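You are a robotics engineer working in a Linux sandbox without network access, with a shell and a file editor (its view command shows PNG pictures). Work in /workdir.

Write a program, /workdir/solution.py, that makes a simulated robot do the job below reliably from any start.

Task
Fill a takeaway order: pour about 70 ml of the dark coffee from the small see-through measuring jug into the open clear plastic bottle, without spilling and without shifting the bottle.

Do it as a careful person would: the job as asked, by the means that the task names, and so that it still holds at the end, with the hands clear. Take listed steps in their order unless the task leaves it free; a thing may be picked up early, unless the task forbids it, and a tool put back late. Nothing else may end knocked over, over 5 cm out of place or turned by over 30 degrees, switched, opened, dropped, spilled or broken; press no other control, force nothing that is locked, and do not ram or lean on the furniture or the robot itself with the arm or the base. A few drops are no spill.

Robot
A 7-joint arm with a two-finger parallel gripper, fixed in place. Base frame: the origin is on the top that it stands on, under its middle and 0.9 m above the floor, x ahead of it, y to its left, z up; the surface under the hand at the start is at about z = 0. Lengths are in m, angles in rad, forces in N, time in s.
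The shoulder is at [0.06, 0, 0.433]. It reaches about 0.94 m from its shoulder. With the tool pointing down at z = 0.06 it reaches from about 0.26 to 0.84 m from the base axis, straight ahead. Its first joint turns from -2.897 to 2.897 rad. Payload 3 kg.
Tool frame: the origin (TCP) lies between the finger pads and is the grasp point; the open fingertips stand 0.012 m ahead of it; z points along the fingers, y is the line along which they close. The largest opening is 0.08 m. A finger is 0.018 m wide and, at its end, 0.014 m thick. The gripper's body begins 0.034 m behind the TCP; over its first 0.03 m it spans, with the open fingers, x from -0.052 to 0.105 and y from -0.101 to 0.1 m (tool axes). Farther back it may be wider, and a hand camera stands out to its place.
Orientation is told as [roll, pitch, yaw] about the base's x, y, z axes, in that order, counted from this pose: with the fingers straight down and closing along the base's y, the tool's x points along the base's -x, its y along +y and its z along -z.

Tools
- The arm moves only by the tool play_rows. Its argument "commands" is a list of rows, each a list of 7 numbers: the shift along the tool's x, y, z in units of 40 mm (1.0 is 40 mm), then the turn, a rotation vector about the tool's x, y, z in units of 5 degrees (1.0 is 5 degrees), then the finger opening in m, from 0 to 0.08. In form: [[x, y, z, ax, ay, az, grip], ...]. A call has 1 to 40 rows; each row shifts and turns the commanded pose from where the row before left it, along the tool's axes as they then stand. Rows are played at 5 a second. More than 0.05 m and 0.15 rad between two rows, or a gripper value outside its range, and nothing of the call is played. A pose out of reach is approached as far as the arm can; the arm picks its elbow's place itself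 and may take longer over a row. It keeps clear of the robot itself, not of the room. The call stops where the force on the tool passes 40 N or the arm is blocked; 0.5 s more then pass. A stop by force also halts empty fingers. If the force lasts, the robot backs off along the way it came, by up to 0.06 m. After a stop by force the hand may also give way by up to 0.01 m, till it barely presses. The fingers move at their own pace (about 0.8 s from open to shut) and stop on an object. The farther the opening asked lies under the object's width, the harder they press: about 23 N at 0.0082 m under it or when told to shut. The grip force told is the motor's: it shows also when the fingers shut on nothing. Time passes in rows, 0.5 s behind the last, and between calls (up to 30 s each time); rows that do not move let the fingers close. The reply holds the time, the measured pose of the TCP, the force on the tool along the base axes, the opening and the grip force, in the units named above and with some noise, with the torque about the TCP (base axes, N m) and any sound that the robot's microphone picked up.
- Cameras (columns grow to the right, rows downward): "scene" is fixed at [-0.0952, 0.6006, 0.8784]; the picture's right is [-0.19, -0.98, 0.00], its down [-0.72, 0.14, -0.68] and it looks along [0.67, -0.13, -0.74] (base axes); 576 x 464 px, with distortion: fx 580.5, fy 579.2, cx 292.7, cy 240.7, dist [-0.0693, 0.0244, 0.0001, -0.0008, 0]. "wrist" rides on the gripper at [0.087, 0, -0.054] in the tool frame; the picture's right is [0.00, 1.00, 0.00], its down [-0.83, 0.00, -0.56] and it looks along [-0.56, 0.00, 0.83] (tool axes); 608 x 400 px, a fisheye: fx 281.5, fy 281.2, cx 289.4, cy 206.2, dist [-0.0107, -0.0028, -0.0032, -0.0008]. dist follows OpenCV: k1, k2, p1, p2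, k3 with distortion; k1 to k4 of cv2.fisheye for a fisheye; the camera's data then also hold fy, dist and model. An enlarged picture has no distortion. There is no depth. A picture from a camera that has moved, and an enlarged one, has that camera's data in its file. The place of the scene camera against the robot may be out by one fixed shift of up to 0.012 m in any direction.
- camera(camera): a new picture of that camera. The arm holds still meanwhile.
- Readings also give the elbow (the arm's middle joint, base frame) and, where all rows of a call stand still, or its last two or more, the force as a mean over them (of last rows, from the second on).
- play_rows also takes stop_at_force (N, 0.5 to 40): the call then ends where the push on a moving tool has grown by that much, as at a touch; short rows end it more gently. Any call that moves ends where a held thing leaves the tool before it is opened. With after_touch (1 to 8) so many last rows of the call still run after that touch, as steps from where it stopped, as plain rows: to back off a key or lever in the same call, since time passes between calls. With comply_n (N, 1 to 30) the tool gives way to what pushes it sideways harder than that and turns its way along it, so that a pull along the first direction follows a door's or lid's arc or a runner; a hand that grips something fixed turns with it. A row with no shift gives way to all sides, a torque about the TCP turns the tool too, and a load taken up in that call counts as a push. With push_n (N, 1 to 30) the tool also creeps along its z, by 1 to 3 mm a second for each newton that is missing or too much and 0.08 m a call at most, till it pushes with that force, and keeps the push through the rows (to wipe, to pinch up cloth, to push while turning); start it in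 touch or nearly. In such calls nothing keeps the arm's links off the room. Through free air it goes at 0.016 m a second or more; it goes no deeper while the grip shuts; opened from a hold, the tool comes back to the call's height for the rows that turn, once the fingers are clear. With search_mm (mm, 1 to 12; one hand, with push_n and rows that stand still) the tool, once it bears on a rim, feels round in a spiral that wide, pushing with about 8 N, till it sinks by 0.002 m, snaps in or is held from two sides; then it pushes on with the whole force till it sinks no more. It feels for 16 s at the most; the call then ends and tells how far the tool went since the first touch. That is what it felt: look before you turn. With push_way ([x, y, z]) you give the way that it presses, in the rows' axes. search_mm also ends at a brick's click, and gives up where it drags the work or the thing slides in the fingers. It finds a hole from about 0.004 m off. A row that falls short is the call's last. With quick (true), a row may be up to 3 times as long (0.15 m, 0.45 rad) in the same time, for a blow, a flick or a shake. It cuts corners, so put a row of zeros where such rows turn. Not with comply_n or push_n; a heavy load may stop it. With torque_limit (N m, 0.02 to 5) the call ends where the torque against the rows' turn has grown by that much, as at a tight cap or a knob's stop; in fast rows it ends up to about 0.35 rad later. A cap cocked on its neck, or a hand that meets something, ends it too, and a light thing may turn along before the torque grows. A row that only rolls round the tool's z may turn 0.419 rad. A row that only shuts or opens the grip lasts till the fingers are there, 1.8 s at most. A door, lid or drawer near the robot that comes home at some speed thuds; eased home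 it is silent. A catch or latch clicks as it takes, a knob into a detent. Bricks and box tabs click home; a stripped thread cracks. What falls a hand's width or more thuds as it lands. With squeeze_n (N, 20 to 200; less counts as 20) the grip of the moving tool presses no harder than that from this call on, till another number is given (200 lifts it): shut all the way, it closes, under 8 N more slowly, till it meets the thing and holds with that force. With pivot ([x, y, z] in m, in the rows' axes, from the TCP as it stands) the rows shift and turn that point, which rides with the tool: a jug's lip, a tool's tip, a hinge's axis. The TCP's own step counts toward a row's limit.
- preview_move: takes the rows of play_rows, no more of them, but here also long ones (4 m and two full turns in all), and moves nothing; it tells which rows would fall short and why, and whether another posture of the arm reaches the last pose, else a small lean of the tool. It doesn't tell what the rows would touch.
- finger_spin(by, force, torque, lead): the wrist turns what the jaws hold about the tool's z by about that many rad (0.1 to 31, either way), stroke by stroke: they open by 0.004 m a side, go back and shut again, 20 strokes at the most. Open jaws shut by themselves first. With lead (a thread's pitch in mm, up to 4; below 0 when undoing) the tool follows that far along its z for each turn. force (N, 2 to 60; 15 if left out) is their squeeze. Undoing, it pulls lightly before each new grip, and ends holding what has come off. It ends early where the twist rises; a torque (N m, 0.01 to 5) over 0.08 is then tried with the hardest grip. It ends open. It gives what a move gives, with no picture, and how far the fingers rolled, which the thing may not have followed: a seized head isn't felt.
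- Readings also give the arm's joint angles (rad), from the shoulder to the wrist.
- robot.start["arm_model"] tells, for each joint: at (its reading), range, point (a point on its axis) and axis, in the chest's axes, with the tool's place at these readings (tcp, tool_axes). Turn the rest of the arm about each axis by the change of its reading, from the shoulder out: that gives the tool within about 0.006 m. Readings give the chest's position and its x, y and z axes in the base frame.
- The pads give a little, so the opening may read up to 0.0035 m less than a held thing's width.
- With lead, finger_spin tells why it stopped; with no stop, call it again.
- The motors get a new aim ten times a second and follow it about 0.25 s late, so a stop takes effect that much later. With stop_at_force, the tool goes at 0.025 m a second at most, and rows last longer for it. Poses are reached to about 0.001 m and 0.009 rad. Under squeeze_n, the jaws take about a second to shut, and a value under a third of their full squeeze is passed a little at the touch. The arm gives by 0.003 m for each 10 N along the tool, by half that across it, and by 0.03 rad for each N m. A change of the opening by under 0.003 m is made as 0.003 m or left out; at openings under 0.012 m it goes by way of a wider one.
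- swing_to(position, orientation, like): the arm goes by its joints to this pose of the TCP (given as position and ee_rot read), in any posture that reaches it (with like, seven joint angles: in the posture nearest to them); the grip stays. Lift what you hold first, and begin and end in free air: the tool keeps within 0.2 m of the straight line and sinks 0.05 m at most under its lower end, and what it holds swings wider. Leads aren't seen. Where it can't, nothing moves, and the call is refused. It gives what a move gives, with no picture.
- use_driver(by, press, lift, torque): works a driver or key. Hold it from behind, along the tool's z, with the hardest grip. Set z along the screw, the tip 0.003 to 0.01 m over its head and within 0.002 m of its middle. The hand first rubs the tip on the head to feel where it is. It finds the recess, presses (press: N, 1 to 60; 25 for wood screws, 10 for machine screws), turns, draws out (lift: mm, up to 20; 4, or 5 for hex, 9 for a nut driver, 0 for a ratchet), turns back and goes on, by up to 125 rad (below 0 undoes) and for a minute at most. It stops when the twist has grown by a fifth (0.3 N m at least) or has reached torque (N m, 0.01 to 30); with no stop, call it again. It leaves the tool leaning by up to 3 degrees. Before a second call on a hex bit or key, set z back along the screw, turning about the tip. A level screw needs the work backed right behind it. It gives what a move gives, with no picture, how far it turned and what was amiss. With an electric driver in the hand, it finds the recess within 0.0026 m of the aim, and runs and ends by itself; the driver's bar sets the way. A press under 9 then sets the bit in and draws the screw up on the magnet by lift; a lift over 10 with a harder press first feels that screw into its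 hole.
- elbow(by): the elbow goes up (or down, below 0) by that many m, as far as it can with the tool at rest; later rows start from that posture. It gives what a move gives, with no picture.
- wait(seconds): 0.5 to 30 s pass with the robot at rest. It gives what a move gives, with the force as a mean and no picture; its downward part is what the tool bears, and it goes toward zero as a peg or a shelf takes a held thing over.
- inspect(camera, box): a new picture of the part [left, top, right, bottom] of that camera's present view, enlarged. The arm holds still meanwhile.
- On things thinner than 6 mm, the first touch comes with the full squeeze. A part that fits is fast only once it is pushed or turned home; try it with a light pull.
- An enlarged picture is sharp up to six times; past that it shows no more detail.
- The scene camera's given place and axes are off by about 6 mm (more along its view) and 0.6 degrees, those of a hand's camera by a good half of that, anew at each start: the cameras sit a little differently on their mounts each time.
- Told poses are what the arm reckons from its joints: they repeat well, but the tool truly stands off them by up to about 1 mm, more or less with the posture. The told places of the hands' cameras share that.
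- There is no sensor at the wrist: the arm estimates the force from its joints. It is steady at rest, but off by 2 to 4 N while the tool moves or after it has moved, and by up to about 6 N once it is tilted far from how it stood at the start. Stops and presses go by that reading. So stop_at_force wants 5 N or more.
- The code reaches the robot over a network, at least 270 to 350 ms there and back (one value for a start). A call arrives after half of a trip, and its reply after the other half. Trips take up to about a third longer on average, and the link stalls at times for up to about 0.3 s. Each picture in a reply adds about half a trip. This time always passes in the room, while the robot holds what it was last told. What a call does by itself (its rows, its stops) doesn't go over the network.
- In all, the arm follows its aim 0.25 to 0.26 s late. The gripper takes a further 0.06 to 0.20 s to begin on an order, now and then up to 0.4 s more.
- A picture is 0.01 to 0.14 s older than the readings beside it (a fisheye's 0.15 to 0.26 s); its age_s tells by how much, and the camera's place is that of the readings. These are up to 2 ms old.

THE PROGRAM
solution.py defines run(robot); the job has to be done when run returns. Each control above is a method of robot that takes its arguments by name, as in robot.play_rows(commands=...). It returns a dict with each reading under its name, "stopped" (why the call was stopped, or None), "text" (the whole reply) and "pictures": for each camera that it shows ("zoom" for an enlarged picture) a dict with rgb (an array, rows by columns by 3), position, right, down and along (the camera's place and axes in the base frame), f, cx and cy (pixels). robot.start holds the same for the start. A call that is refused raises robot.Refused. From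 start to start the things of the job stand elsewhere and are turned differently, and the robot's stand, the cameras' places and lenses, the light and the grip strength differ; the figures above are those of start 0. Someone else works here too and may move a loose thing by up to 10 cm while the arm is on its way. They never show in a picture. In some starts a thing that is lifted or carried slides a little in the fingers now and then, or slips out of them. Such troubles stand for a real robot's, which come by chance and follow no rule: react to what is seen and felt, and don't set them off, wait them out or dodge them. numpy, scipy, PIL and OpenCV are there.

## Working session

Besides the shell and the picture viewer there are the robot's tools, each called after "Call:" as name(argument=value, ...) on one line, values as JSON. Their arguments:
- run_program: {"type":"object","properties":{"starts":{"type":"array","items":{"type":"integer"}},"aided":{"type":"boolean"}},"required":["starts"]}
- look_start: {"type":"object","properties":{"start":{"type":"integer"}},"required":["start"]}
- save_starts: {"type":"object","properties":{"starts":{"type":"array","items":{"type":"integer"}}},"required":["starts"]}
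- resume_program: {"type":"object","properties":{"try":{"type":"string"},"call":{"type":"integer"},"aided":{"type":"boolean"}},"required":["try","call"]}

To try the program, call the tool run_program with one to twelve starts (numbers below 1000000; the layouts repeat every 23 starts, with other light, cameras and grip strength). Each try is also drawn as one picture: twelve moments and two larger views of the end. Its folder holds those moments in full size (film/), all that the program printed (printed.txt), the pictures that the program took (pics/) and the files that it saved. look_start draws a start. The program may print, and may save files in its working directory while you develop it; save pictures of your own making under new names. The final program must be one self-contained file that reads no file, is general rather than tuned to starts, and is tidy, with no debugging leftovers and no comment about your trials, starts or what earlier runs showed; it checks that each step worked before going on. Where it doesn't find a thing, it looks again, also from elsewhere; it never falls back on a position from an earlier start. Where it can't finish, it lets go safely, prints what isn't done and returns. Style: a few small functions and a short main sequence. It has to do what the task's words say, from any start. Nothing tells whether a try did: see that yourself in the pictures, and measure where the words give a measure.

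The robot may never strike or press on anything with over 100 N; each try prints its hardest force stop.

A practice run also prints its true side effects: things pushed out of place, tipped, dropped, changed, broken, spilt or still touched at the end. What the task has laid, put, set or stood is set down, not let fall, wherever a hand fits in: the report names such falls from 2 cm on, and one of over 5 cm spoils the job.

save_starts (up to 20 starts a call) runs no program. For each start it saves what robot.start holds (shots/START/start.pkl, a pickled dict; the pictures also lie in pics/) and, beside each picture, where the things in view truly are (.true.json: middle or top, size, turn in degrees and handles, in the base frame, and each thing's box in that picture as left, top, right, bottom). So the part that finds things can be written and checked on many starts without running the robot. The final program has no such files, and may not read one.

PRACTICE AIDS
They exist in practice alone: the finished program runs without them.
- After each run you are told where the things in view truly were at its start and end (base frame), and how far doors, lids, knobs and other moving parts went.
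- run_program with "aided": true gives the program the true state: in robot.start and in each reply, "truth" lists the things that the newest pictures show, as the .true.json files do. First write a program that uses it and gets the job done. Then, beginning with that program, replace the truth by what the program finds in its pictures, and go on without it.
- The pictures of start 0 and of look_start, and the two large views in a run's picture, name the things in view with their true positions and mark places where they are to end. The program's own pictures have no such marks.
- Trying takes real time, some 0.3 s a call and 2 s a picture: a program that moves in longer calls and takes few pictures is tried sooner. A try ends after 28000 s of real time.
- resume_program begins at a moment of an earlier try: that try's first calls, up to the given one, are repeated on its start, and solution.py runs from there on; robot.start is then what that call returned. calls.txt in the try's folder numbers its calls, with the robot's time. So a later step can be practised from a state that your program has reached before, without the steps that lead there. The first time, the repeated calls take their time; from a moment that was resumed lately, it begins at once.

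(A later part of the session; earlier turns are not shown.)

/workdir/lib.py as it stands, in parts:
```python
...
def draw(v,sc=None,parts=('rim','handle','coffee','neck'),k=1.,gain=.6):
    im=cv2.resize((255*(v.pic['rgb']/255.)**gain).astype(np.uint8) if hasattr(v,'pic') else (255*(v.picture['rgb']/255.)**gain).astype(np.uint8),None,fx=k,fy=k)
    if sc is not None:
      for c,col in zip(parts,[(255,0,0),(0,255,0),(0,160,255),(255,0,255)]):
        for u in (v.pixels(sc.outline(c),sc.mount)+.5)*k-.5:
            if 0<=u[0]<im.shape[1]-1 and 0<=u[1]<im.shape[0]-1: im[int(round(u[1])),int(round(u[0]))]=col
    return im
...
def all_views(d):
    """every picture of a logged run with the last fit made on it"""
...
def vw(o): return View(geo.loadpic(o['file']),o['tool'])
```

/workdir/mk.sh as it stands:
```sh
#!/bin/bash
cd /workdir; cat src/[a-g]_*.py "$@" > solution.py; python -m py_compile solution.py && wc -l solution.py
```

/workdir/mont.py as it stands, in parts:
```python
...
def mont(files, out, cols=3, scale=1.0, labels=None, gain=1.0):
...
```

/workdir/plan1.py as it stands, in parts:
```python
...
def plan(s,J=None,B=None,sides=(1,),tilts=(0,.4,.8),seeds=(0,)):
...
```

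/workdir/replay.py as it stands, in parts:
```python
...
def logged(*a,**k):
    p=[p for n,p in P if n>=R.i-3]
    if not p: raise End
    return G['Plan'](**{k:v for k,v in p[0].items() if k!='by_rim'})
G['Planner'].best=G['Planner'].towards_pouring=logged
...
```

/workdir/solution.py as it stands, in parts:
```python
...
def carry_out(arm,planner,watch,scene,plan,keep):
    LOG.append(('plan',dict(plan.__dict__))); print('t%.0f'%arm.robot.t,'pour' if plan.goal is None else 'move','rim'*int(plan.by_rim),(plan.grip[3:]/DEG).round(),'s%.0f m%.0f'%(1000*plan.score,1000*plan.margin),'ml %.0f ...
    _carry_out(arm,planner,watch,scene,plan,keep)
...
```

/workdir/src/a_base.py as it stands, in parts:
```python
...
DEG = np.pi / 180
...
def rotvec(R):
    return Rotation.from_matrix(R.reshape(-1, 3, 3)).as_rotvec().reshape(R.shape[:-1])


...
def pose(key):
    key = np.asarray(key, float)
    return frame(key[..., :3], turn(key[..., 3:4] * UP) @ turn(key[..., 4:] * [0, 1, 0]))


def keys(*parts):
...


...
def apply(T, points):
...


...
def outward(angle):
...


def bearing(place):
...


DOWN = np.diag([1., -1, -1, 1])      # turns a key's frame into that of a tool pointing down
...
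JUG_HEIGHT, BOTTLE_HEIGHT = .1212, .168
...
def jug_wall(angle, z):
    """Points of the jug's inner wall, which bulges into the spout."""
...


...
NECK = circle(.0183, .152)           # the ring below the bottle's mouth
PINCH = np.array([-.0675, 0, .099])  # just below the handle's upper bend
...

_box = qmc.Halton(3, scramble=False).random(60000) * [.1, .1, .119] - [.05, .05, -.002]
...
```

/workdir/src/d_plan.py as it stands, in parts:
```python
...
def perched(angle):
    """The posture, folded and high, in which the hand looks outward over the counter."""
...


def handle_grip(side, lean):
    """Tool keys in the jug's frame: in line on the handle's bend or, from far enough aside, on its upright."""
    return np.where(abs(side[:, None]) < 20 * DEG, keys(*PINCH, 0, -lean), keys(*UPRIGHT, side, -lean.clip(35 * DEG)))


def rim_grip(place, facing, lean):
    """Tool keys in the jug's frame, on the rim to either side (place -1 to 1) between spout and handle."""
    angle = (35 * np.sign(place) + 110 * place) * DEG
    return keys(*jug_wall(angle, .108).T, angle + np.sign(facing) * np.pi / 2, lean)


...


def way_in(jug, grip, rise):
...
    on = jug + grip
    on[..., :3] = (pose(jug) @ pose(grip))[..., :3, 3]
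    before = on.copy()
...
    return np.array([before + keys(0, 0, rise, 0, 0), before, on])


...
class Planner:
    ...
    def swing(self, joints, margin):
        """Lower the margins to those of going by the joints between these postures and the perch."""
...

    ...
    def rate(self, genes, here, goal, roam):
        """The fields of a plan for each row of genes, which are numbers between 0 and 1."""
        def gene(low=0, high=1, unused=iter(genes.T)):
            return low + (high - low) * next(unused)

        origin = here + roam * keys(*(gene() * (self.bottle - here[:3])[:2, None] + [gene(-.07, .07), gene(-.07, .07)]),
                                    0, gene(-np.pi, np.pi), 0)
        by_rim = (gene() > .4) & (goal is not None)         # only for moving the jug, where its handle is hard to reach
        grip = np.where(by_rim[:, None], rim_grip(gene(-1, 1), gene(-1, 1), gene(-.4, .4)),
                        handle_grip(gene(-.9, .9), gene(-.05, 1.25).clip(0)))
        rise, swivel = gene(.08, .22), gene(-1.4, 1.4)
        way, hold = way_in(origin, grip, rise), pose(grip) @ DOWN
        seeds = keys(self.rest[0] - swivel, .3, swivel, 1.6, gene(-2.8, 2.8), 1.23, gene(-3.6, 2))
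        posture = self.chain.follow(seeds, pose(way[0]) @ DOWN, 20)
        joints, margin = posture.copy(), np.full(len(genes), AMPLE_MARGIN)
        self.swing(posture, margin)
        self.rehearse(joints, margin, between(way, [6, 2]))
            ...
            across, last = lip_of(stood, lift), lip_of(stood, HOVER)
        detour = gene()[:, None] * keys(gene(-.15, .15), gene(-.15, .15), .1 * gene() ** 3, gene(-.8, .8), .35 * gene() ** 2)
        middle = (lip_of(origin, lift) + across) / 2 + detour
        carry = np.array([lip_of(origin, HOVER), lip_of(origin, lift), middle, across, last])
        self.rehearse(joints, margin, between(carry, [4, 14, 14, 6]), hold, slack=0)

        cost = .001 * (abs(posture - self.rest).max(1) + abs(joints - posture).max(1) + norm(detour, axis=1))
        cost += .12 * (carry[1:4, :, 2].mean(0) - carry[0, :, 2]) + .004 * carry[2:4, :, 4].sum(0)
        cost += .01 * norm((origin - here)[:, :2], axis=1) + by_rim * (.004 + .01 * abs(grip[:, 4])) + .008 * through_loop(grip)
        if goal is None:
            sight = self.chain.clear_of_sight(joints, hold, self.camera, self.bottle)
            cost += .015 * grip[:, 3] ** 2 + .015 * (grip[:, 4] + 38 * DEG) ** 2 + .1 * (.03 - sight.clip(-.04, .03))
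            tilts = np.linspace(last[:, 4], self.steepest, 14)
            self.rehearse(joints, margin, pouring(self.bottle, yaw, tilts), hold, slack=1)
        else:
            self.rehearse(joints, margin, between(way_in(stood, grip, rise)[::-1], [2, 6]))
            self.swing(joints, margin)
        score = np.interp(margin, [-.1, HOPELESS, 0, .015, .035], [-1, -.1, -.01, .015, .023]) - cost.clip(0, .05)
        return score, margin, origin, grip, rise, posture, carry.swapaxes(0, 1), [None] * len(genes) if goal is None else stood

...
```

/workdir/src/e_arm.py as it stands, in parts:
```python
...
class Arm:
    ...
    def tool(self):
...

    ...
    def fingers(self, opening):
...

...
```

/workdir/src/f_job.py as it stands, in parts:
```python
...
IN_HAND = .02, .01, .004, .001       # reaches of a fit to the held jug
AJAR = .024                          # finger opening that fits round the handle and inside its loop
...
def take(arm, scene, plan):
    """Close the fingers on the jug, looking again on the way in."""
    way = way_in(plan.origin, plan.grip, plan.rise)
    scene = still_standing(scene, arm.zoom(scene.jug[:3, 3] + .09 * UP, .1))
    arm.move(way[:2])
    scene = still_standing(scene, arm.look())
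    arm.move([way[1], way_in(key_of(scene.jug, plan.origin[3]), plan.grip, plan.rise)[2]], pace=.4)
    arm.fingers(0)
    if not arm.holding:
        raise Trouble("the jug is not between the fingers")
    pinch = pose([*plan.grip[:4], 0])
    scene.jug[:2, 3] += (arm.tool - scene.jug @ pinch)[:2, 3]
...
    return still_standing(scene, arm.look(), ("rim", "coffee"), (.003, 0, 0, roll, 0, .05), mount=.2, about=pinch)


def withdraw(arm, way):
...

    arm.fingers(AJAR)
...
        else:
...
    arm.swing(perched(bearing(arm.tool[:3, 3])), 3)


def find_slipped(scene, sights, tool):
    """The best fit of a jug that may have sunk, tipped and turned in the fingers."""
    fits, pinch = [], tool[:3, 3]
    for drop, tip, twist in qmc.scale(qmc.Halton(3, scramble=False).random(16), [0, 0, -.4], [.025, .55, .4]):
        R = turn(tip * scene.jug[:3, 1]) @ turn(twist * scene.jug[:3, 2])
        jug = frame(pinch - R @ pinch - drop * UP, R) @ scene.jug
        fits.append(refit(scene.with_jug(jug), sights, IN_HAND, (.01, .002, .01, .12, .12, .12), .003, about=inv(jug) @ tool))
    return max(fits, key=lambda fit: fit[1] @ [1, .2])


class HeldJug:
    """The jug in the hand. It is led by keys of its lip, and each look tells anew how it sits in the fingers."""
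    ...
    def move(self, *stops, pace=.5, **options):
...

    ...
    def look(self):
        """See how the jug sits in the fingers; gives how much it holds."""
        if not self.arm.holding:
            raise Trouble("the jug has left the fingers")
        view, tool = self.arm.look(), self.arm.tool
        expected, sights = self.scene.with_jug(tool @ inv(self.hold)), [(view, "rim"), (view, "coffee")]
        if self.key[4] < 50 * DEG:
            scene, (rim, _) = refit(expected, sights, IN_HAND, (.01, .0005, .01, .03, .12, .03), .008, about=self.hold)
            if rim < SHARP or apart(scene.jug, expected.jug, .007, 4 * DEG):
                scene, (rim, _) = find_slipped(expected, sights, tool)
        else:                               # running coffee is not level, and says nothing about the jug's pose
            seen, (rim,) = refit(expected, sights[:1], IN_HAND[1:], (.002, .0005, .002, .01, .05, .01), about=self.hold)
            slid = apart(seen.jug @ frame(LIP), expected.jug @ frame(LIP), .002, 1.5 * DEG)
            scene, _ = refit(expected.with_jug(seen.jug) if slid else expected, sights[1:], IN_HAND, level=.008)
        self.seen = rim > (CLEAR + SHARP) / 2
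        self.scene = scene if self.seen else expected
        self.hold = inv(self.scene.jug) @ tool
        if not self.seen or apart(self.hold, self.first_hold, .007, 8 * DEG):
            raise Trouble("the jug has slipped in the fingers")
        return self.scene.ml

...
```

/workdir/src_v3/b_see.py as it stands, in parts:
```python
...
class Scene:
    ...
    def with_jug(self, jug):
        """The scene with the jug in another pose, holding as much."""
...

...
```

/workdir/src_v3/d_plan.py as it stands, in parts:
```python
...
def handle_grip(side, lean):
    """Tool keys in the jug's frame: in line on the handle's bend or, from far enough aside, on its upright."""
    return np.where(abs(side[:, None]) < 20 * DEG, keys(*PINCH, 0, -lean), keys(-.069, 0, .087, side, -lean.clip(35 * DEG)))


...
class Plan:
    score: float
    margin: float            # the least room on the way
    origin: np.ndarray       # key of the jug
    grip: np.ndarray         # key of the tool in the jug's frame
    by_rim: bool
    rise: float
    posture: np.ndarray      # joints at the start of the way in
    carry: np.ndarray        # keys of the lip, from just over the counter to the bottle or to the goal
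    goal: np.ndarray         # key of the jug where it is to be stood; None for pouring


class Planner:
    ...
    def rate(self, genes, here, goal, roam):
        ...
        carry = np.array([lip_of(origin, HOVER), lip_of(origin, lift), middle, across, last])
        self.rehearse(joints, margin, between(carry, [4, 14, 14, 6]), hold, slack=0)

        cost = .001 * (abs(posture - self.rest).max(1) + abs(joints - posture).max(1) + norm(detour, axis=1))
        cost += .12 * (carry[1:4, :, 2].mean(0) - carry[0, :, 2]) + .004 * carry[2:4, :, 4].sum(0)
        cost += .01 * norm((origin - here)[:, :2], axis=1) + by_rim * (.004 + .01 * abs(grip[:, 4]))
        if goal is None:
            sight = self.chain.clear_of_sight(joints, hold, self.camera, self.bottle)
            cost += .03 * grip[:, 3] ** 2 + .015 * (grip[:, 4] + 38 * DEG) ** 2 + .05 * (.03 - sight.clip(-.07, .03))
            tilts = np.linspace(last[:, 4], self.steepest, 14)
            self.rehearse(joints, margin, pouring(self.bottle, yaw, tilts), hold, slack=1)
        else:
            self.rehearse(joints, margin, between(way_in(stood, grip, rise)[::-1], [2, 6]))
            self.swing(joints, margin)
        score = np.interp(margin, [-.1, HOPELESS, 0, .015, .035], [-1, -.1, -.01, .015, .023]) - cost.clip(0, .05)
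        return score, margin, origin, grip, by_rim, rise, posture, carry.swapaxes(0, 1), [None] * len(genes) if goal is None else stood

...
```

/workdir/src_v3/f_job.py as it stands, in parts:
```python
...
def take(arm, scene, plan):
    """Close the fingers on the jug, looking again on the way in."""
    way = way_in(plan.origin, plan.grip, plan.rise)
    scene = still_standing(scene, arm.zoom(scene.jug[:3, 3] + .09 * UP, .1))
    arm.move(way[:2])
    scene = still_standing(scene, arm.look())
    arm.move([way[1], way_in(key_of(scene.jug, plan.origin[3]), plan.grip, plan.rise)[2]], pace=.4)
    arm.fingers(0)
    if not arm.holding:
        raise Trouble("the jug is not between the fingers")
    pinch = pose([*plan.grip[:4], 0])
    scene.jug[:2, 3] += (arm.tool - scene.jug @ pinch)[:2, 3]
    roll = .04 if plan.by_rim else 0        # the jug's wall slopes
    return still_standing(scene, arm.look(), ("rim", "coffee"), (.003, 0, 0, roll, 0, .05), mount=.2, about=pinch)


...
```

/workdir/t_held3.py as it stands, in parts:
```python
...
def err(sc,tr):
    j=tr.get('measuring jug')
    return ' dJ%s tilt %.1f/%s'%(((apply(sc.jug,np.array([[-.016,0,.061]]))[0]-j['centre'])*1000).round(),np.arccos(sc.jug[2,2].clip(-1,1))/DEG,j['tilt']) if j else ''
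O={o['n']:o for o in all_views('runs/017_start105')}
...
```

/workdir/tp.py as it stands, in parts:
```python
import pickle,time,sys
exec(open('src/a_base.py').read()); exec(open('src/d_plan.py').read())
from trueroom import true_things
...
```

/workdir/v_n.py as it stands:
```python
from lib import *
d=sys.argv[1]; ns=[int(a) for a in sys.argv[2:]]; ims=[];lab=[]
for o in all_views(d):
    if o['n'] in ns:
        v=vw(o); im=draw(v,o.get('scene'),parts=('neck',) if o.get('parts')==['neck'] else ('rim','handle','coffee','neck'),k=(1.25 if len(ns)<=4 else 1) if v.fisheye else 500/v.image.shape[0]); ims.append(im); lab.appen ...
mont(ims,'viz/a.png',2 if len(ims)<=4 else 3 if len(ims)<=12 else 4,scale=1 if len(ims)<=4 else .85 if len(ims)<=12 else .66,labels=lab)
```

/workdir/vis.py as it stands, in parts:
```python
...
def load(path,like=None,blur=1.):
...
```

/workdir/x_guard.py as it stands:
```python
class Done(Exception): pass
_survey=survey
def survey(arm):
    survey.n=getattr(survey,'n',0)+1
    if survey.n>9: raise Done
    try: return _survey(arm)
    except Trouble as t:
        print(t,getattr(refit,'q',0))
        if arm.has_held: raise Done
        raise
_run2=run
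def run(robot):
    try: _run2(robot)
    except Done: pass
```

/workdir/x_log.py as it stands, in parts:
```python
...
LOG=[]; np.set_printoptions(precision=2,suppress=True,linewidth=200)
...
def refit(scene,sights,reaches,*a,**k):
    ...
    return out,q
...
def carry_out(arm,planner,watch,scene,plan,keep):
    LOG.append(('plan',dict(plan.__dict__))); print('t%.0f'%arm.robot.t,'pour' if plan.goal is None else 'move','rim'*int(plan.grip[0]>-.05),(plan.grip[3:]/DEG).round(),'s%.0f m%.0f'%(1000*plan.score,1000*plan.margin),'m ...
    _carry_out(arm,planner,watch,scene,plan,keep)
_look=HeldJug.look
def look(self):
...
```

```bash
cd /workdir; python - <<'E'
def sub(f,a,b):
    s=open(f).read(); assert s.count(a)==1,(f,a,s.count(a)); open(f,'w').write(s.replace(a,b))
sub('src/a_base.py','''PINCH = np.array([-.0675, 0, .099])  # just below the handle's upper bend
''','''PINCH = np.array([-.0675, 0, .099])  # just below the handle's upper bend
UPRIGHT = np.array([-.069, 0, .087]) # lower down, where a finger fits into the handle's loop
''')
sub('src/d_plan.py','keys(-.069, 0, .087, side,','keys(*UPRIGHT, side,')
sub('src/d_plan.py','''def way_in(jug, grip, rise):
    """Tool keys high over the handle, just before it, and on it."""
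    on = jug + grip
    on[..., :3] = (pose(jug) @ pose(grip))[..., :3, 3]
    before = on.copy()
    before[..., :3] += .04 * pose(on)[..., :3, 2]
    return np.array([before + keys(0, 0, rise, 0, 0), before, on])
''','''def through_loop(grip):
    return grip[..., 2] == UPRIGHT[2]


def way_in(jug, grip, rise):
    """Tool keys high over the grip, just before it, and on it. The handle's loop is entered level, so as not to hook it."""
    on = jug + grip
    on[..., :3] = (pose(jug) @ pose(grip))[..., :3, 3]
    before = on.copy()
    before[..., :3] += np.where(through_loop(grip)[..., None], -.03 * outward(on[..., 3]), .04 * pose(on)[..., :3, 2])
    return np.array([before + keys(0, 0, rise, 0, 0), before, on])
''')
sub('src/d_plan.py','    by_rim: bool\n','')
sub('src/d_plan.py','grip, by_rim, rise, posture','grip, rise, posture')
sub('src/d_plan.py','+ by_rim * (.004 + .01 * abs(grip[:, 4]))','+ by_rim * (.004 + .01 * abs(grip[:, 4])) + .008 * through_loop(grip)')
sub('src/d_plan.py','cost += .03 * grip[:, 3] ** 2 +','cost += .015 * grip[:, 3] ** 2 +')
sub('src/f_job.py','''    roll = .04 if plan.by_rim else 0        # the jug's wall slopes
''','''    roll = .04 if plan.grip[3] else 0       # the jug's wall and the handle's upright slope
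''')
s=open('src/f_job.py').read()
i=s.index('def withdraw'); j=s.index('def find_slipped')
s=s[:i]+'''def withdraw(arm, way):
    """Open the fingers, back off the jug and go up: by the way in if that is near, or else straight."""
    def near(key):
        return norm(key[:3] - arm.tool[:3, 3]) < .02

    arm.fingers(AJAR)
    if not near(way[0]):
        if not near(way[1]):
            back = keys(*(arm.tool @ inv(pose(way[2]) @ DOWN))[:3, :3] @ (way[1] - way[2])[:3], 0, 0)
            arm.move([0 * back, back], arm.tool, pace=.5)
        if near(way[1]):
            arm.move(way[[1, 0]])
        else:
            up = keys(0, 0, max(.33 - arm.tool[2, 3], 0), 0, 0)
            arm.move([0 * up, up], arm.tool)
    arm.swing(perched(bearing(arm.tool[:3, 3])), 3)


'''+s[j:]
open('src/f_job.py','w').write(s)
sub('x_log.py',"'rim'*int(plan.by_rim)","'rim'*int(plan.grip[0]>-.05)")
sub('replay.py',"G['Plan'](**p[0])","G['Plan'](**{k:v for k,v in p[0].items() if k!='by_rim'})")
E
(OMP_NUM_THREADS=1 REP=2 python t_plan.py 6 19 14 18 > /tmp/p1.txt 2>&1 &  OMP_NUM_THREADS=1 REP=2 python t_plan.py 22 10 20 > /tmp/p2.txt 2>&1; wait); cat /tmp/p1.txt /tmp/p2.txt; python showlog.py runs/032_start217 | tail -40
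```

```text
 6 14s P30/69 s-17 m11 h5 || later P24/70 s-13 m13 h5 by 0.05 m 1 deg | first M0/51 s16 m22 h2
 6 13s P33/71 s-18 m10 h7 || later P27/69 s-15 m11 h4 by 0.05 m -6 deg | first M0/53 s21 m35 h2
14 12s P-23/71 s-1 m24 h2 || later P0/70 s8 m26 h4 by 0.04 m -69 deg | first M0/1 s19 m35 h2
14 12s P-32/71 s-2 m26 h2 || later P0/70 s5 m28 h6 by 0.17 m -81 deg | first M0/14 s19 m35 h2
18 12s P0/7 s-3 m13 h4 || later P0/50 s19 m35 h2 by 0.08 m 143 deg | first Mrim7/0 s16 m35 h2
18 10s P0/15 s-7 m7 h2 || later P0/52 s19 m35 h3 by 0.00 m 131 deg | first Mrim2/1 s16 m35 h2
19 11s P0/47 s8 m25 h2 || later P0/60 s14 m35 h3 by 0.13 m 140 deg | first M0/26 s20 m35 h2
19 11s P0/50 s9 m28 h2
10 12s P-51/50 s-12 m13 h3 || later P0/36 s19 m35 h3 by 0.12 m -157 deg | first M-45/35 s-43 m-4 h2
10 10s P-52/53 s-11 m13 h2 || later P0/28 s19 m35 h2 by 0.09 m -156 deg | first Mrim54/0 s-10 m7 h3
20 7s P0/18 s-116 m-16 h2 || later P21/51 s8 m35 h2 by 0.06 m -164 deg | first Mrim172/0 s16 m35 h2
20 8s P0/18 s-116 m-16 h2 || later P0/72 s9 m22 h2 by 0.03 m -131 deg | first Mrim163/0 s16 m35 h2
22 13s P0/47 s-106 m-15 h2 || later P25/71 s-21 m5 h3 by 0.06 m 99 deg | first M0/11 s21 m35 h2
22 13s P0/47 s-106 m-15 h2 || later P34/71 s-24 m6 h2 by 0.10 m 81 deg | first M0/9 s21 m35 h2
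     neck q0.71 [129.2 714.7]
PLAN [126.2   0.2] goal [ 0.4  0.5  0.  -0.3  0. ] lift 0.02
     way m35
#40 t86.8 tilt 0.0/2.3/2 ml 110.4 q0.59 0.46 [1.4 0.2 0.6] [-4.4 -0.6 -0.8] w3.9 dJ [-0. -2. -2.]     neck q0.72 [129.2 714.7]     way m35
#43 t89.6 tilt 0.0/11.7/0 ml 109.0 q0.26 0.45 [ 3.2  2.1 -1.4] [-3.6 -0.7  0.5] w3.9 dJ [ -0.   9. -10.]     neck q0.71 [129.2 714.7]     way m35
#46 t97.5 tilt 0.1/0.6/1 ml 113.8 q0.56 0.50 [2.3 2.1 0.3] [-3.4 -0.   0.5] w3.9 dJ [-1.  1. -0.]     neck q0.72 [129.2 714.7]     way m35
#49 t101.1 tilt 0.0/0.8/1 ml 118.1 q0.55 0.55 [1.7 1.7 1.3] [-3.9  0.4  0.3] w3.9 dJ [-1.  1. -2.]     neck q0.71 [129.2 714.7]     way m35
#52 t103.7 tilt 0.0/0.1/1 ml 118.9 q0.57 0.54 [1.7 1.3 1.5] [-3.9  0.5  0.1] w3.9 dJ [-0.  1. -1.]     neck q0.71 [129.2 714.7]     way m35     neck q0.71 [129.2 714.7]
PLAN [  0.  -35.3] goal None lift 0.02
     way m35
#100 t193.8 tilt 0.0/0.8/0 ml 113.2 q0.63 0.94 [-1.5 -0.   0.6] [0.3 0.7 0.3] w9.7 dJ [ 2.  0. -0.]     neck q0.72 [129.2 714.7]     way m35
#103 t196.4 tilt 0.0/0.2/1 ml 113.2 q0.62 0.94 [-1.1  0.   0.6] [0.  0.6 0.4] w9.7 dJ [ 1. -1. -0.]     neck q0.72 [129.2 714.7]     way m35
#106 t203.2 tilt 0.2/0.2/1 ml 112.8 q0.68 0.94 [-1.2  0.   0.6] [0.1 0.6 0.3] w9.7 dJ [ 1.  0. -1.]     neck q0.66 [129.2 714.7]     way m35
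#109 t209.3 tilt 0.5/0.4/1 ml 113.0 q0.67 0.93 [-1.2  0.1  0.5] [-0.3  0.6  0.6] w9.7 dJ [ 1.  1. -0.]     neck q0.67 [129.2 714.7]     way m35
#112 t213.5 tilt 9.1/9.4/9 ml 113.1 q0.64 0.94 [-0.8  0.1  0.3] [-0.2  0.3  0.6] w9.7 dJ [ 2.  1. -0.]     neck q0.69 [129.2 714.7]     way m35
#115 t219.8 tilt 45.0/45.9/45 ml 105.2 q0.60 0.92 [ 0.1  0.  -0.4] [ 0.1 -0.5  0.8] w9.7 dJ [ 0.  1. -1.]     neck q0.68 [129.3 714.7]
#118 t225.9 tilt 65.2/65.4/65 ml 97.0 q0.57 0.90 [ 0.1  0.  -0.4] [ 0.1 -0.5  0.8] w9.7 dJ [ 0.  0. -1.]
#120 t228.5 tilt 66.5/66.4/66 ml 94.6 q0.57 0.90 [ 0.1  0.  -0.4] [ 0.1 -0.5  0.8] w9.7 dJ [ 0.  0. -1.]
#122 t231.2 tilt 67.8/67.7/67 ml 95.3 q0.56 0.89 [ 0.1  0.  -0.4] [ 0.1 -0.5  0.8] w9.7 dJ [ 0.  1. -1.]
#124 t233.8 tilt 69.1/69.2/68 ml 90.3 q0.55 0.87 [ 0.1  0.  -0.4] [ 0.1 -0.5  0.8] w9.7 dJ [-0.  0. -1.]
#126 t236.3 tilt 70.4/70.7/70 ml 82.9 q0.57 0.82 [ 0.1  0.  -0.4] [ 0.1 -0.5  0.8] w9.7 dJ [-0.  1. -2.]
#128 t238.9 tilt 71.7/71.5/71 ml 70.4 q0.56 0.81 [ 0.1  0.  -0.4] [ 0.1 -0.5  0.8] w9.7 dJ [ 0.  0. -1.]
#130 t241.5 tilt 73.0/73.2/72 ml 59.4 q0.57 0.79 [ 0.1  0.  -0.4] [ 0.1 -0.5  0.8] w9.7 dJ [-0.  0. -1.]
#132 t244.1 tilt 74.3/74.1/73 ml 49.3 q0.55 0.86 [ 0.1  0.  -0.4] [ 0.1 -0.5  0.8] w9.7 dJ [-0.  1. -1.]
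#134 t246.3 tilt 75.0/75.2/74 ml 42.9 q0.56 0.87 [ 0.1  0.  -0.4] [ 0.1 -0.5  0.8] w9.7 dJ [ 0.  1. -1.]
#136 t248.5 tilt 75.7/75.6/75 ml 38.1 q0.56 0.84 [ 0.1  0.  -0.4] [ 0.1 -0.5  0.8] w9.7 dJ [ 0.  0. -1.]
#138 t250.7 tilt 76.4/76.5/76 ml 32.2 q0.55 0.90 [ 0.1  0.  -0.4] [ 0.1 -0.5  0.8] w9.7 dJ [ 0.  0. -1.]
#140 t255.7 tilt 45.0/45.1/44 ml 37.4 q0.59 0.87 [ 0.5  0.  -0.5] [ 0.2 -0.8  1.2] w9.7 dJ [ 0.  1. -0.]
#143 t264.4 tilt 0.5/1.0/1 ml 39.8 q0.68 0.94 [-0.4  0.   0.6] [-0.4  0.4  0.5] w9.7 dJ [ 2.  2. -1.]
#145 t270.3 tilt 0.2/0.4/0 ml 41.0 q0.68 0.94 [-0.8  0.   0.6] [-0.1  0.3  0.5] w9.7 dJ [ 2.  1. -1.]
#147 t276.6 tilt 0.0/0.2/0 ml 42.5 q0.63 0.94 [-1.1 -0.   0.6] [0.  0.4 0.2] w9.7 dJ [ 1. -0.  0.]
#149 t278.7 tilt 0.0/0.3/1 ml 42.1 q0.62 0.94 [-0.8 -0.   0.5] [0.1 0.3 0.3] w9.7 dJ [ 2. -0. -0.]     way m35     neck q0.72 [129.2 714.7]
PLAN [126.2   6. ] goal [0.4 0.5 0.  0.1 0. ] lift 0.02
     way m34
#196 t362.1 tilt 0.0/3.1/2 ml 39.0 q0.56 0.56 [-0.9  0.6  1.5] [-4.4 -0.7 -0.4] w3.2 dJ [-0. -2. -2.]     neck q0.72 [129.2 714.7]     way m35
#199 t365.0 tilt 0.0/18.2/1 ml 33.5 q0.31 0.41 [0.2 2.  1.8] [-2.9 -1.5 -0.6] w3.2 dJ [ 4. 15. -7.]     neck q0.71 [129.2 714.7]     way m35
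#202 t371.6 tilt 0.3/6.0/1 ml 35.3 q0.36 0.54 [ 9.6  3.  -1.8] [ -3.8  -2.4 -12.7] w3.2 dJ [  4.   5. -21.]     way m35     neck q0.71 [129.2 714.7]
PLAN [125.6  12.9] goal [0.4 0.5 0.  0.1 0. ] lift 0.02
     neck q0.71 [129.2 714.7]
```

```bash
cd /workdir; python - <<'E'
s=open('x_log.py').read()
s=s.replace("_look=HeldJug.look","""_find_slipped=find_slipped
def find_slipped(scene,sights,tool):
    n=len(LOG); out,q=_find_slipped(scene,sights,tool); del LOG[n:]; LOG.append(('fit',['rim','coffee'],dict(out.__dict__),q,out.ml,tool)); return out,q
_look=HeldJug.look""")
open('x_log.py','w').write(s)
E
./mk.sh x_log.py x_guard.py; python - <<'E'
import pickle,numpy as np
L=pickle.load(open('/workdir/runs/032_start217/log.pkl','rb')); n=0
for e in L:
    if e[0]=='call':
        n+=1
        if 190<=n<=210 or 236<=n<=252:
            for t in e[2].get('truth') or []:
                if 'jug' in t['name']: print(n,e[1],e[2].get('position'),e[2].get('ee_rot'),e[2].get('grip_width'),t['centre'],t['yaw'],t['tilt'])
    elif e[0]=='fit' and 236<=n<=252: print('   fit',e[1],e[3].round(2),e[2]['jug'][:3,3].round(4))
E
```

```text
1063 solution.py
190 play_rows [0.42, 0.5283, 0.1471] [-0.002, -0.106, -1.304] 0.0239 [0.366, 0.518, 0.061] 159.0 0
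191 camera None None None [0.366, 0.518, 0.061] 159.0 0
192 play_rows [0.4203, 0.5224, 0.1083] [-0.004, -0.1, -1.323] 0.0239 [0.366, 0.518, 0.061] 159.0 0
193 play_rows [0.4202, 0.5228, 0.11] [-0.011, -0.105, -1.326] 0.0035 [0.368, 0.518, 0.062] 160.0 2
194 camera None None None [0.368, 0.518, 0.062] 160.0 2
195 play_rows [0.4235, 0.5224, 0.1231] [-0.023, -0.103, -1.325] 0.0032 [0.373, 0.519, 0.074] 159.0 2
196 camera None None None [0.373, 0.519, 0.074] 159.0 2
197 inspect None None None [0.373, 0.519, 0.074] 159.0 2
198 play_rows [0.42, 0.5253, 0.1294] [-0.08, -0.092, -1.311] 0.0032 [0.366, 0.521, 0.083] 160.0 1
199 camera None None None [0.366, 0.521, 0.083] 160.0 1
200 inspect None None None [0.366, 0.521, 0.083] 160.0 1
201 play_rows [0.4322, 0.5012, 0.1297] [-0.057, -0.08, -1.105] 0.0032 [0.382, 0.487, 0.082] 172.0 1
202 camera None None None [0.382, 0.486, 0.083] 172.0 1
203 play_rows [0.4328, 0.5003, 0.1104] [-0.045, -0.065, -1.096] 0.0032 [0.382, 0.486, 0.062] 172.0 2
204 play_rows [0.433, 0.5002, 0.1104] [-0.046, -0.063, -1.096] 0.0244 [0.382, 0.489, 0.061] 172.0 0
205 play_rows [0.4227, 0.5256, 0.1451] [0.005, -0.108, -1.323] 0.0244 [0.382, 0.489, 0.061] 172.0 0
206 play_rows [0.4221, 0.5244, 0.3135] [-0.002, -0.105, -1.313] 0.0244 [0.382, 0.489, 0.061] 172.0 0
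207 swing_to [0.3997, 0.4568, 0.2919] [-0.259, 0.169, -0.688] 0.0244 [0.382, 0.489, 0.061] 172.0 0
208 swing_to [0.3595, 0.4298, 0.3788] [0.014, 0.313, 0.152] 0.0244 [0.382, 0.489, 0.061] 172.0 0
209 swing_to [0.3273, 0.3862, 0.5029] [-0.002, -0.001, 0.974] 0.0244 [0.382, 0.489, 0.061] 172.0 0
210 play_rows [0.327, 0.3866, 0.5029] [-0.002, 0.0, 0.971] 0.0798 [0.382, 0.489, 0.061] 172.0 0
236 swing_to [0.3295, 0.3847, 0.5031] [0.002, -0.002, 0.962] 0.0798 [0.382, 0.489, 0.061] 172.0 0
   fit ['rim', 'coffee', 'rim', 'coffee'] [0.53 0.42 0.53 0.92] [0.3995 0.488  0.    ]
   fit ['neck', 'neck'] [0.72 0.66] [0.3995 0.488  0.    ]
   fit ['rim', 'coffee', 'rim', 'coffee', 'neck', 'neck', 'handle', 'handle'] [0.57 0.43 0.57 0.92 0.72 0.65 0.51 0.2 ] [0.3992 0.4877 0.    ]
237 play_rows [0.3295, 0.3849, 0.503] [0.002, -0.002, 0.963] 0.0235 [0.382, 0.489, 0.061] 172.0 0
238 swing_to [0.3601, 0.4374, 0.374] [0.019, 0.267, 0.246] 0.0235 [0.382, 0.489, 0.061] 172.0 0
239 swing_to [0.3982, 0.4617, 0.2694] [-0.229, 0.126, -0.505] 0.0235 [0.382, 0.489, 0.061] 172.0 0
240 swing_to [0.4301, 0.5147, 0.2623] [0.004, -0.227, -1.073] 0.0235 [0.382, 0.489, 0.061] 172.0 0
241 preview_move None None None [0.382, 0.489, 0.061] 172.0 0
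242 inspect None None None [0.382, 0.489, 0.061] 172.0 0
   fit ['rim', 'handle', 'coffee'] [0.59 0.18 0.54] [0.3988 0.4881 0.    ]
243 play_rows [0.4304, 0.5148, 0.1469] [-0.007, -0.227, -1.072] 0.0235 [0.382, 0.489, 0.061] 172.0 0
244 camera None None None [0.382, 0.489, 0.061] 172.0 0
   fit ['rim', 'handle', 'coffee'] [0.45 0.65 0.54] [0.3992 0.4851 0.    ]
245 play_rows [0.4362, 0.501, 0.1082] [-0.001, -0.223, -1.156] 0.0235 [0.382, 0.489, 0.061] 172.0 0
246 play_rows [0.4362, 0.5015, 0.1101] [-0.016, -0.224, -1.15] 0.0044 [0.386, 0.485, 0.062] 178.0 2
247 camera None None None [0.386, 0.485, 0.062] 178.0 2
   fit ['rim', 'coffee'] [0.34 0.49] [ 0.4055  0.4812 -0.0015]
248 play_rows [0.4363, 0.5014, 0.1114] [-0.024, -0.223, -1.149] 0.0242 [0.39, 0.487, 0.061] 177.0 0
249 play_rows [0.4295, 0.514, 0.1438] [0.03, -0.225, -1.087] 0.0242 [0.39, 0.487, 0.061] 177.0 0
250 play_rows [0.4304, 0.5148, 0.2614] [-0.002, -0.228, -1.07] 0.0242 [0.39, 0.487, 0.061] 177.0 0
251 swing_to [0.399, 0.4628, 0.2751] [-0.22, 0.11, -0.485] 0.0242 [0.39, 0.487, 0.061] 177.0 0
252 swing_to [0.3649, 0.4344, 0.3786] [0.014, 0.244, 0.241] 0.0242 [0.39, 0.487, 0.061] 177.0 0
```

```bash
cd /workdir; python v_n.py runs/032_start217 191 194 196 199 202 244 247 37 40
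```

```text
(no output)
```

View /workdir/viz/a.png

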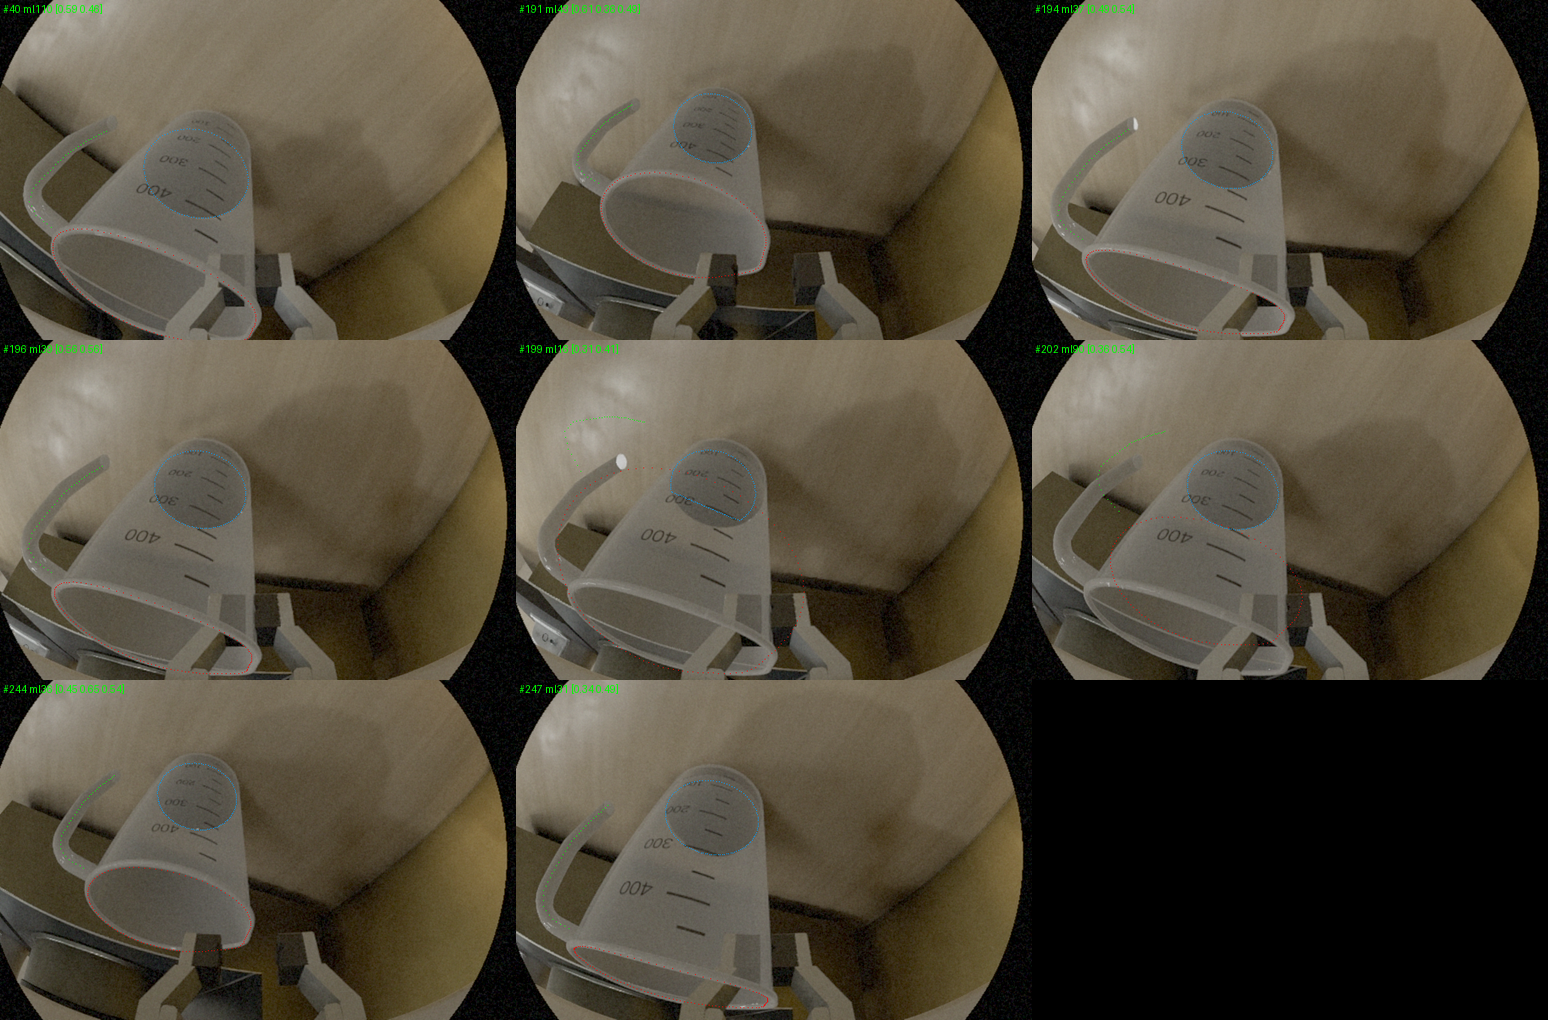

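```bash
cd /workdir; cat > t_rim.py <<'E'
from lib import *
np.set_printoptions(precision=2,suppress=True,linewidth=200)
for d in ('runs/032_start217','runs/025_start210','runs/027_start233'):
    L=pickle.load(open(d+'/log.pkl','rb')); n=0; grips={}; g=None
    for e in L:
        if e[0]=='call': n+=1; grips[n]=(g,e[2].get('grip_width'))
        if e[0]=='plan': g=e[1]['grip']
    print(d); prev=None
    for o in all_views(d):
        g=grips[o['n']][0]; w=grips[o['n']-1][1]
        if g is None or g[0]<-.05 or 'wrist' not in o['file'] or w is None or not .002<w<.016: continue
        v=vw(o); tool=o['tool']
        if 'hold' not in o:
            sc0=o['scene']; hold=[inv(sc0.jug)@tool]*2; print('take',o['n'],(g[3:]/DEG).round(),o['q']); continue
        line='  #%d'%o['n']
        for k,parts in enumerate((('rim','coffee'),('rim','coffee','handle'))):
            ex=sc0.with_jug(tool@inv(hold[k])); s,q=refit(ex,[(v,p) for p in parts],IN_HAND,(.01,.0005,.01,.03,.12,.03),.008,about=hold[k])
            hold=[*hold]; hold[k]=inv(s.jug)@tool; E=inv(hold[k])@pose(g)@DOWN; j=o['truth'].get('measuring jug')
            line+=' | q%s ml%.0f %s %s'%(q,s.ml,(E[:3,3]*1000).round(),(rotvec(E[:3,:3])/DEG).round())
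            if j: line+=' dJ%s'%((apply(s.jug,np.array([[-.016,0,.061]]))[0]-j['centre'])*1000).round()
        print(line)
E
OMP_NUM_THREADS=1 python t_rim.py
```

```text
runs/032_start217
take 38 [126.   0.] [0.59 0.47]
  #40 | q[0.59 0.46] ml111 [1. 0. 1.] [-4. -1. -1.] dJ[-0. -2. -2.] | q[0.56 0.46 0.55] ml111 [-2.  0.  1.] [-4. -0.  4.] dJ[-0. -1. -2.]
  #43 | q[0.55 0.46] ml109 [2. 0. 0.] [-4. -1. -1.] dJ[-0. -1. -1.] | q[0.52 0.46 0.57] ml111 [-2.  0.  1.] [-5. -0.  4.] dJ[-0. -0. -2.]
  #46 | q[0.57 0.5 ] ml114 [2. 1. 0.] [-4.  0. -1.] dJ[-1. -0. -1.] | q[0.55 0.49 0.52] ml117 [-0.  0.  1.] [-5.  1.  2.] dJ[-1.  0. -2.]
  #49 | q[0.58 0.55] ml118 [2. 1. 1.] [-5.  1. -1.] dJ[-1.  0. -2.] | q[0.61 0.55 0.31] ml118 [-1.  0.  1.] [-5.  1.  3.] dJ[-1.  1. -2.]
  #52 | q[0.61 0.55] ml118 [2. 0. 1.] [-5.  1. -1.] dJ[-1. -0. -2.] | q[0.62 0.55 0.33] ml119 [-1. -0.  1.] [-5.  1.  3.] dJ[-0.  1. -2.]
take 194 [126.   6.] [0.49 0.54]
  #196 | q[0.56 0.56] ml39 [-1.  1.  1.] [-4. -1. -0.] dJ[-0. -2. -2.] | q[0.56 0.56 0.4 ] ml38 [-2.  1.  1.] [-4. -1.  1.] dJ[ 0. -1. -2.]
  #199 | q[0.48 0.57] ml35 [-0.  1.  2.] [-3. -1. -1.] dJ[ 0. -2. -2.] | q[0.48 0.58 0.37] ml34 [-2.  1.  2.] [-3. -1.  1.] dJ[ 0. -1. -2.]
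  #202 | q[0.45 0.55] ml34 [ 4.  2. -2.] [-4. -3. -1.] dJ[0. 2. 1.] | q[0.47 0.55 0.61] ml41 [-1.  2.  0.] [-4. -1.  0.] dJ[ 1.  0. -1.]
take 247 [126.  13.] [0.34 0.49]
runs/025_start210
take 33 [173.  -0.] [0.66 0.4 ]
  #35 | q[0.67 0.39] ml117 [0. 1. 2.] [-4.  1. -0.] | q[0.68 0.39 0.61] ml113 [2. 0. 2.] [-4.  1. -3.]
take 78 [218.  -0.] [0.62 0.4 ]
  #80 | q[0.65 0.4 ] ml114 [1. 2. 0.] [-4.  1. -1.] | q[0.66 0.42 0.23] ml116 [ 0.  2. -0.] [-4.  1. -0.]
take 123 [219.  -0.] [0.64 0.45]
  #125 | q[0.64 0.44] ml112 [-0.  0.  1.] [-4. -0. -0.] | q[0.65 0.45 0.18] ml117 [-0.  1.  0.] [-4.  0.  1.]
  #128 | q[0.67 0.45] ml116 [1. 1. 1.] [-5.  1. -0.] | q[0.66 0.45 0.25] ml116 [0. 1. 1.] [-4.  1.  1.]
  #132 | q[0.69 0.25] ml111 [1. 1. 1.] [-4.  0. -1.] | q[0.69 0.24 0.25] ml109 [1. 1. 1.] [-4. -0. -2.]
  #136 | q[0.67 0.39] ml116 [1. 1. 1.] [-5.  1. -1.] | q[0.67 0.39 0.3 ] ml116 [3. 1. 1.] [-5.  1. -5.]
  #138 | q[0.67 0.41] ml117 [1. 2. 1.] [-5.  1. -1.] | q[0.67 0.41 0.3 ] ml116 [3. 1. 1.] [-5.  1. -5.]
take 180 [216.  -0.] [0.64 0.39]
  #182 | q[0.65 0.43] ml114 [2. 1. 1.] [-4.  0. -1.] | q[0.65 0.43 0.27] ml113 [1. 1. 1.] [-4.  0.  0.]
  #185 | q[0.67 0.41] ml116 [1. 0. 1.] [-4.  0. -1.] | q[0.67 0.41 0.3 ] ml116 [0. 0. 1.] [-4.  0.  0.]
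  #189 | q[0.68 0.31] ml109 [1. 0. 2.] [-4. -1. -1.] | q[0.68 0.3  0.26] ml110 [2. 0. 2.] [-4. -1. -3.]
  #193 | q[0.66 0.41] ml117 [1. 1. 1.] [-5.  0. -1.] | q[0.66 0.41 0.29] ml116 [2. 1. 1.] [-5.  0. -2.]
  #195 | q[0.66 0.41] ml117 [1. 1. 1.] [-5.  0. -1.] | q[0.66 0.41 0.28] ml116 [2. 0. 1.] [-4.  0. -2.]
runs/027_start233
take 35 [129.  -0.] [0.64 0.41]
  #37 | q[0.62 0.45] ml109 [2. 1. 0.] [-5.  2.  0.] | q[0.59 0.45 0.65] ml109 [3. 1. 0.] [-5.  2. -2.]
  #40 | q[0.61 0.42] ml114 [ 3.  1. -0.] [-5.  2.  0.] | q[0.58 0.41 0.65] ml115 [4. 1. 0.] [-5.  2. -2.]
  #43 | q[0.59 0.47] ml110 [ 3.  1. -0.] [-5.  2.  1.] | q[0.64 0.46 0.77] ml103 [2. 1. 0.] [-5.  1. -0.]
  #46 | q[0.58 0.6 ] ml91 [1. 1. 1.] [-4. -1.  0.] | q[0.56 0.6  0.7 ] ml93 [3. 0. 1.] [-4. -0. -3.]
  #49 | q[0.58 0.59] ml91 [-0.  1.  1.] [-4. -1.  0.] | q[0.59 0.58 0.72] ml92 [2. 1. 1.] [-4. -0. -2.]
take 286 [50. -0.] [0.61 0.5 ]
  #288 | q[0.63 0.58] ml40 [ 2. -1.  0.] [5. 2. 1.] | q[0.61 0.59 0.31] ml40 [ 0. -1.  0.] [ 5.  2. -1.]
  #291 | q[0.59 0.58] ml39 [ 4. -1. -0.] [5. 2. 3.] | q[0.58 0.58 0.33] ml41 [-0. -1.  1.] [ 5.  2. -1.]
  #294 | q[0.67 0.5 ] ml46 [ 4. -3. -0.] [5. 2. 3.] | q[0.64 0.49 0.26] ml44 [-0. -3. -0.] [ 5.  2. -3.]
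  #297 | q[0.57 0.46] ml45 [ 3. -3. -0.] [5. 2. 3.] | q[0.54 0.46 0.22] ml43 [-1. -3. -1.] [ 5.  2. -3.]
  #300 | q[0.59 0.46] ml45 [ 4. -2. -0.] [5. 2. 3.] | q[0.55 0.45 0.22] ml43 [-1. -3. -1.] [ 5.  2. -3.]
```

```bash
cd /workdir; python - <<'E'
def sub(f,a,b):
    s=open(f).read(); assert s.count(a)==1,(f,a,s.count(a)); open(f,'w').write(s.replace(a,b))
sub('src/d_plan.py','''    return keys(*jug_wall(angle, .108).T, angle + np.sign(facing) * np.pi / 2, lean)
''','''    on_rim = keys(*jug_wall(angle, JUG_HEIGHT).T, angle + np.sign(facing) * np.pi / 2, -lean)
    return on_rim - keys(*.013 * pose(on_rim)[:, :3, 2].T, 0, 0)
''')
sub('src/d_plan.py','gene(-1, 1), gene(-.4, .4))','gene(-1, 1), gene(-.03, .4))')
sub('src/d_plan.py','(.004 + .01 * abs(grip[:, 4]))','(.004 + .01 * abs(grip[:, 4] + .12))')
sub('src/f_job.py','''                scene, (rim, _) = find_slipped(expected, sights, tool)
''','''                slipped, (other, _) = find_slipped(expected, sights, tool)
                scene, rim = (slipped, other) if other > rim + .02 else (scene, rim)
''')
E
cat > t_side.py <<'E'
from lib import *
np.set_printoptions(precision=2,suppress=True,linewidth=200)
d='runs/032_start229'; O={o['n']:o for o in all_views(d)}
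L=pickle.load(open(d+'/log.pkl','rb')); g=[e[1] for e in L if e[0]=='plan'][0]['grip']
def rep(tag,s,q,o):
    j=o['truth']['measuring jug']; print(tag,q,'tilt %.1f/%s'%(np.arccos(s.jug[2,2].clip(-1,1))/DEG,j['tilt']),'dJ',((apply(s.jug,np.array([[-.016,0,.061]]))[0]-j['centre'])*1000).round(),'ml %.0f'%s.ml,s.mount*1000)
ims=[]
for jug in ((.003,0,0,0,0,.05),(.003,0,0,.04,0,.05),(.003,.001,.001,.04,.02,.05)):
    sc=replace(O[33]['scene']); sc.jug=sc.jug.copy(); pinch=pose([*g[:4],0]); o=O[36]
    sc.jug[:2,3]+=(o['tool']-sc.jug@pinch)[:2,3]; v=vw(o)
    s,q=refit(sc,[(v,'rim'),(v,'coffee')],(.008,.002,.001),jug=jug,level=.002,mount=.2,about=pinch); rep('take',s,q,o); ims.append(draw(v,s))
    hold=inv(s.jug)@o['tool']; o=O[38]; v=vw(o); ex=s.with_jug(o['tool']@inv(hold)); sights=[(v,'rim'),(v,'coffee')]
    s1,q=refit(ex,sights,IN_HAND,(.01,.0005,.01,.03,.12,.03),.008,about=hold); rep('  local',s1,q,o); ims.append(draw(v,s1))
    s1,q=find_slipped(ex,sights,o['tool']); rep('  multi',s1,q,o); ims.append(draw(v,s1))
mont(ims,'viz/a.png',3,scale=.85)
E
OMP_NUM_THREADS=1 python t_side.py
```

```text
take [0.5  0.77] tilt 0.0/2 dJ [-0. -1. -1.] ml 97 [-2.97  3.73  1.13  0.26  0.49 -0.32]
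  local [0.65 0.78] tilt 4.4/4 dJ [-1. -0. -1.] ml 93 [-2.97  3.73  1.13  0.26  0.49 -0.32]
  multi [0.65 0.78] tilt 4.4/4 dJ [-1. -1. -1.] ml 93 [-2.97  3.73  1.13  0.26  0.49 -0.32]
take [0.61 0.77] tilt 1.9/2 dJ [ 0. -1.  0.] ml 96 [-2.09  3.24 -0.06  1.15  0.05  0.36]
  local [0.66 0.78] tilt 4.4/4 dJ [-1. -1.  0.] ml 93 [-2.09  3.24 -0.06  1.15  0.05  0.36]
  multi [0.66 0.78] tilt 4.4/4 dJ [-1. -1.  0.] ml 93 [-2.09  3.24 -0.06  1.15  0.05  0.36]
take [0.59 0.77] tilt 1.9/2 dJ [ 0. -1.  0.] ml 96 [-2.27  3.24  0.17  1.16 -0.47  0.36]
  local [0.66 0.78] tilt 4.5/4 dJ [-1. -1. -0.] ml 93 [-2.27  3.24  0.17  1.16 -0.47  0.36]
  multi [0.66 0.78] tilt 4.5/4 dJ [-1. -1. -0.] ml 93 [-2.27  3.24  0.17  1.16 -0.47  0.36]
```

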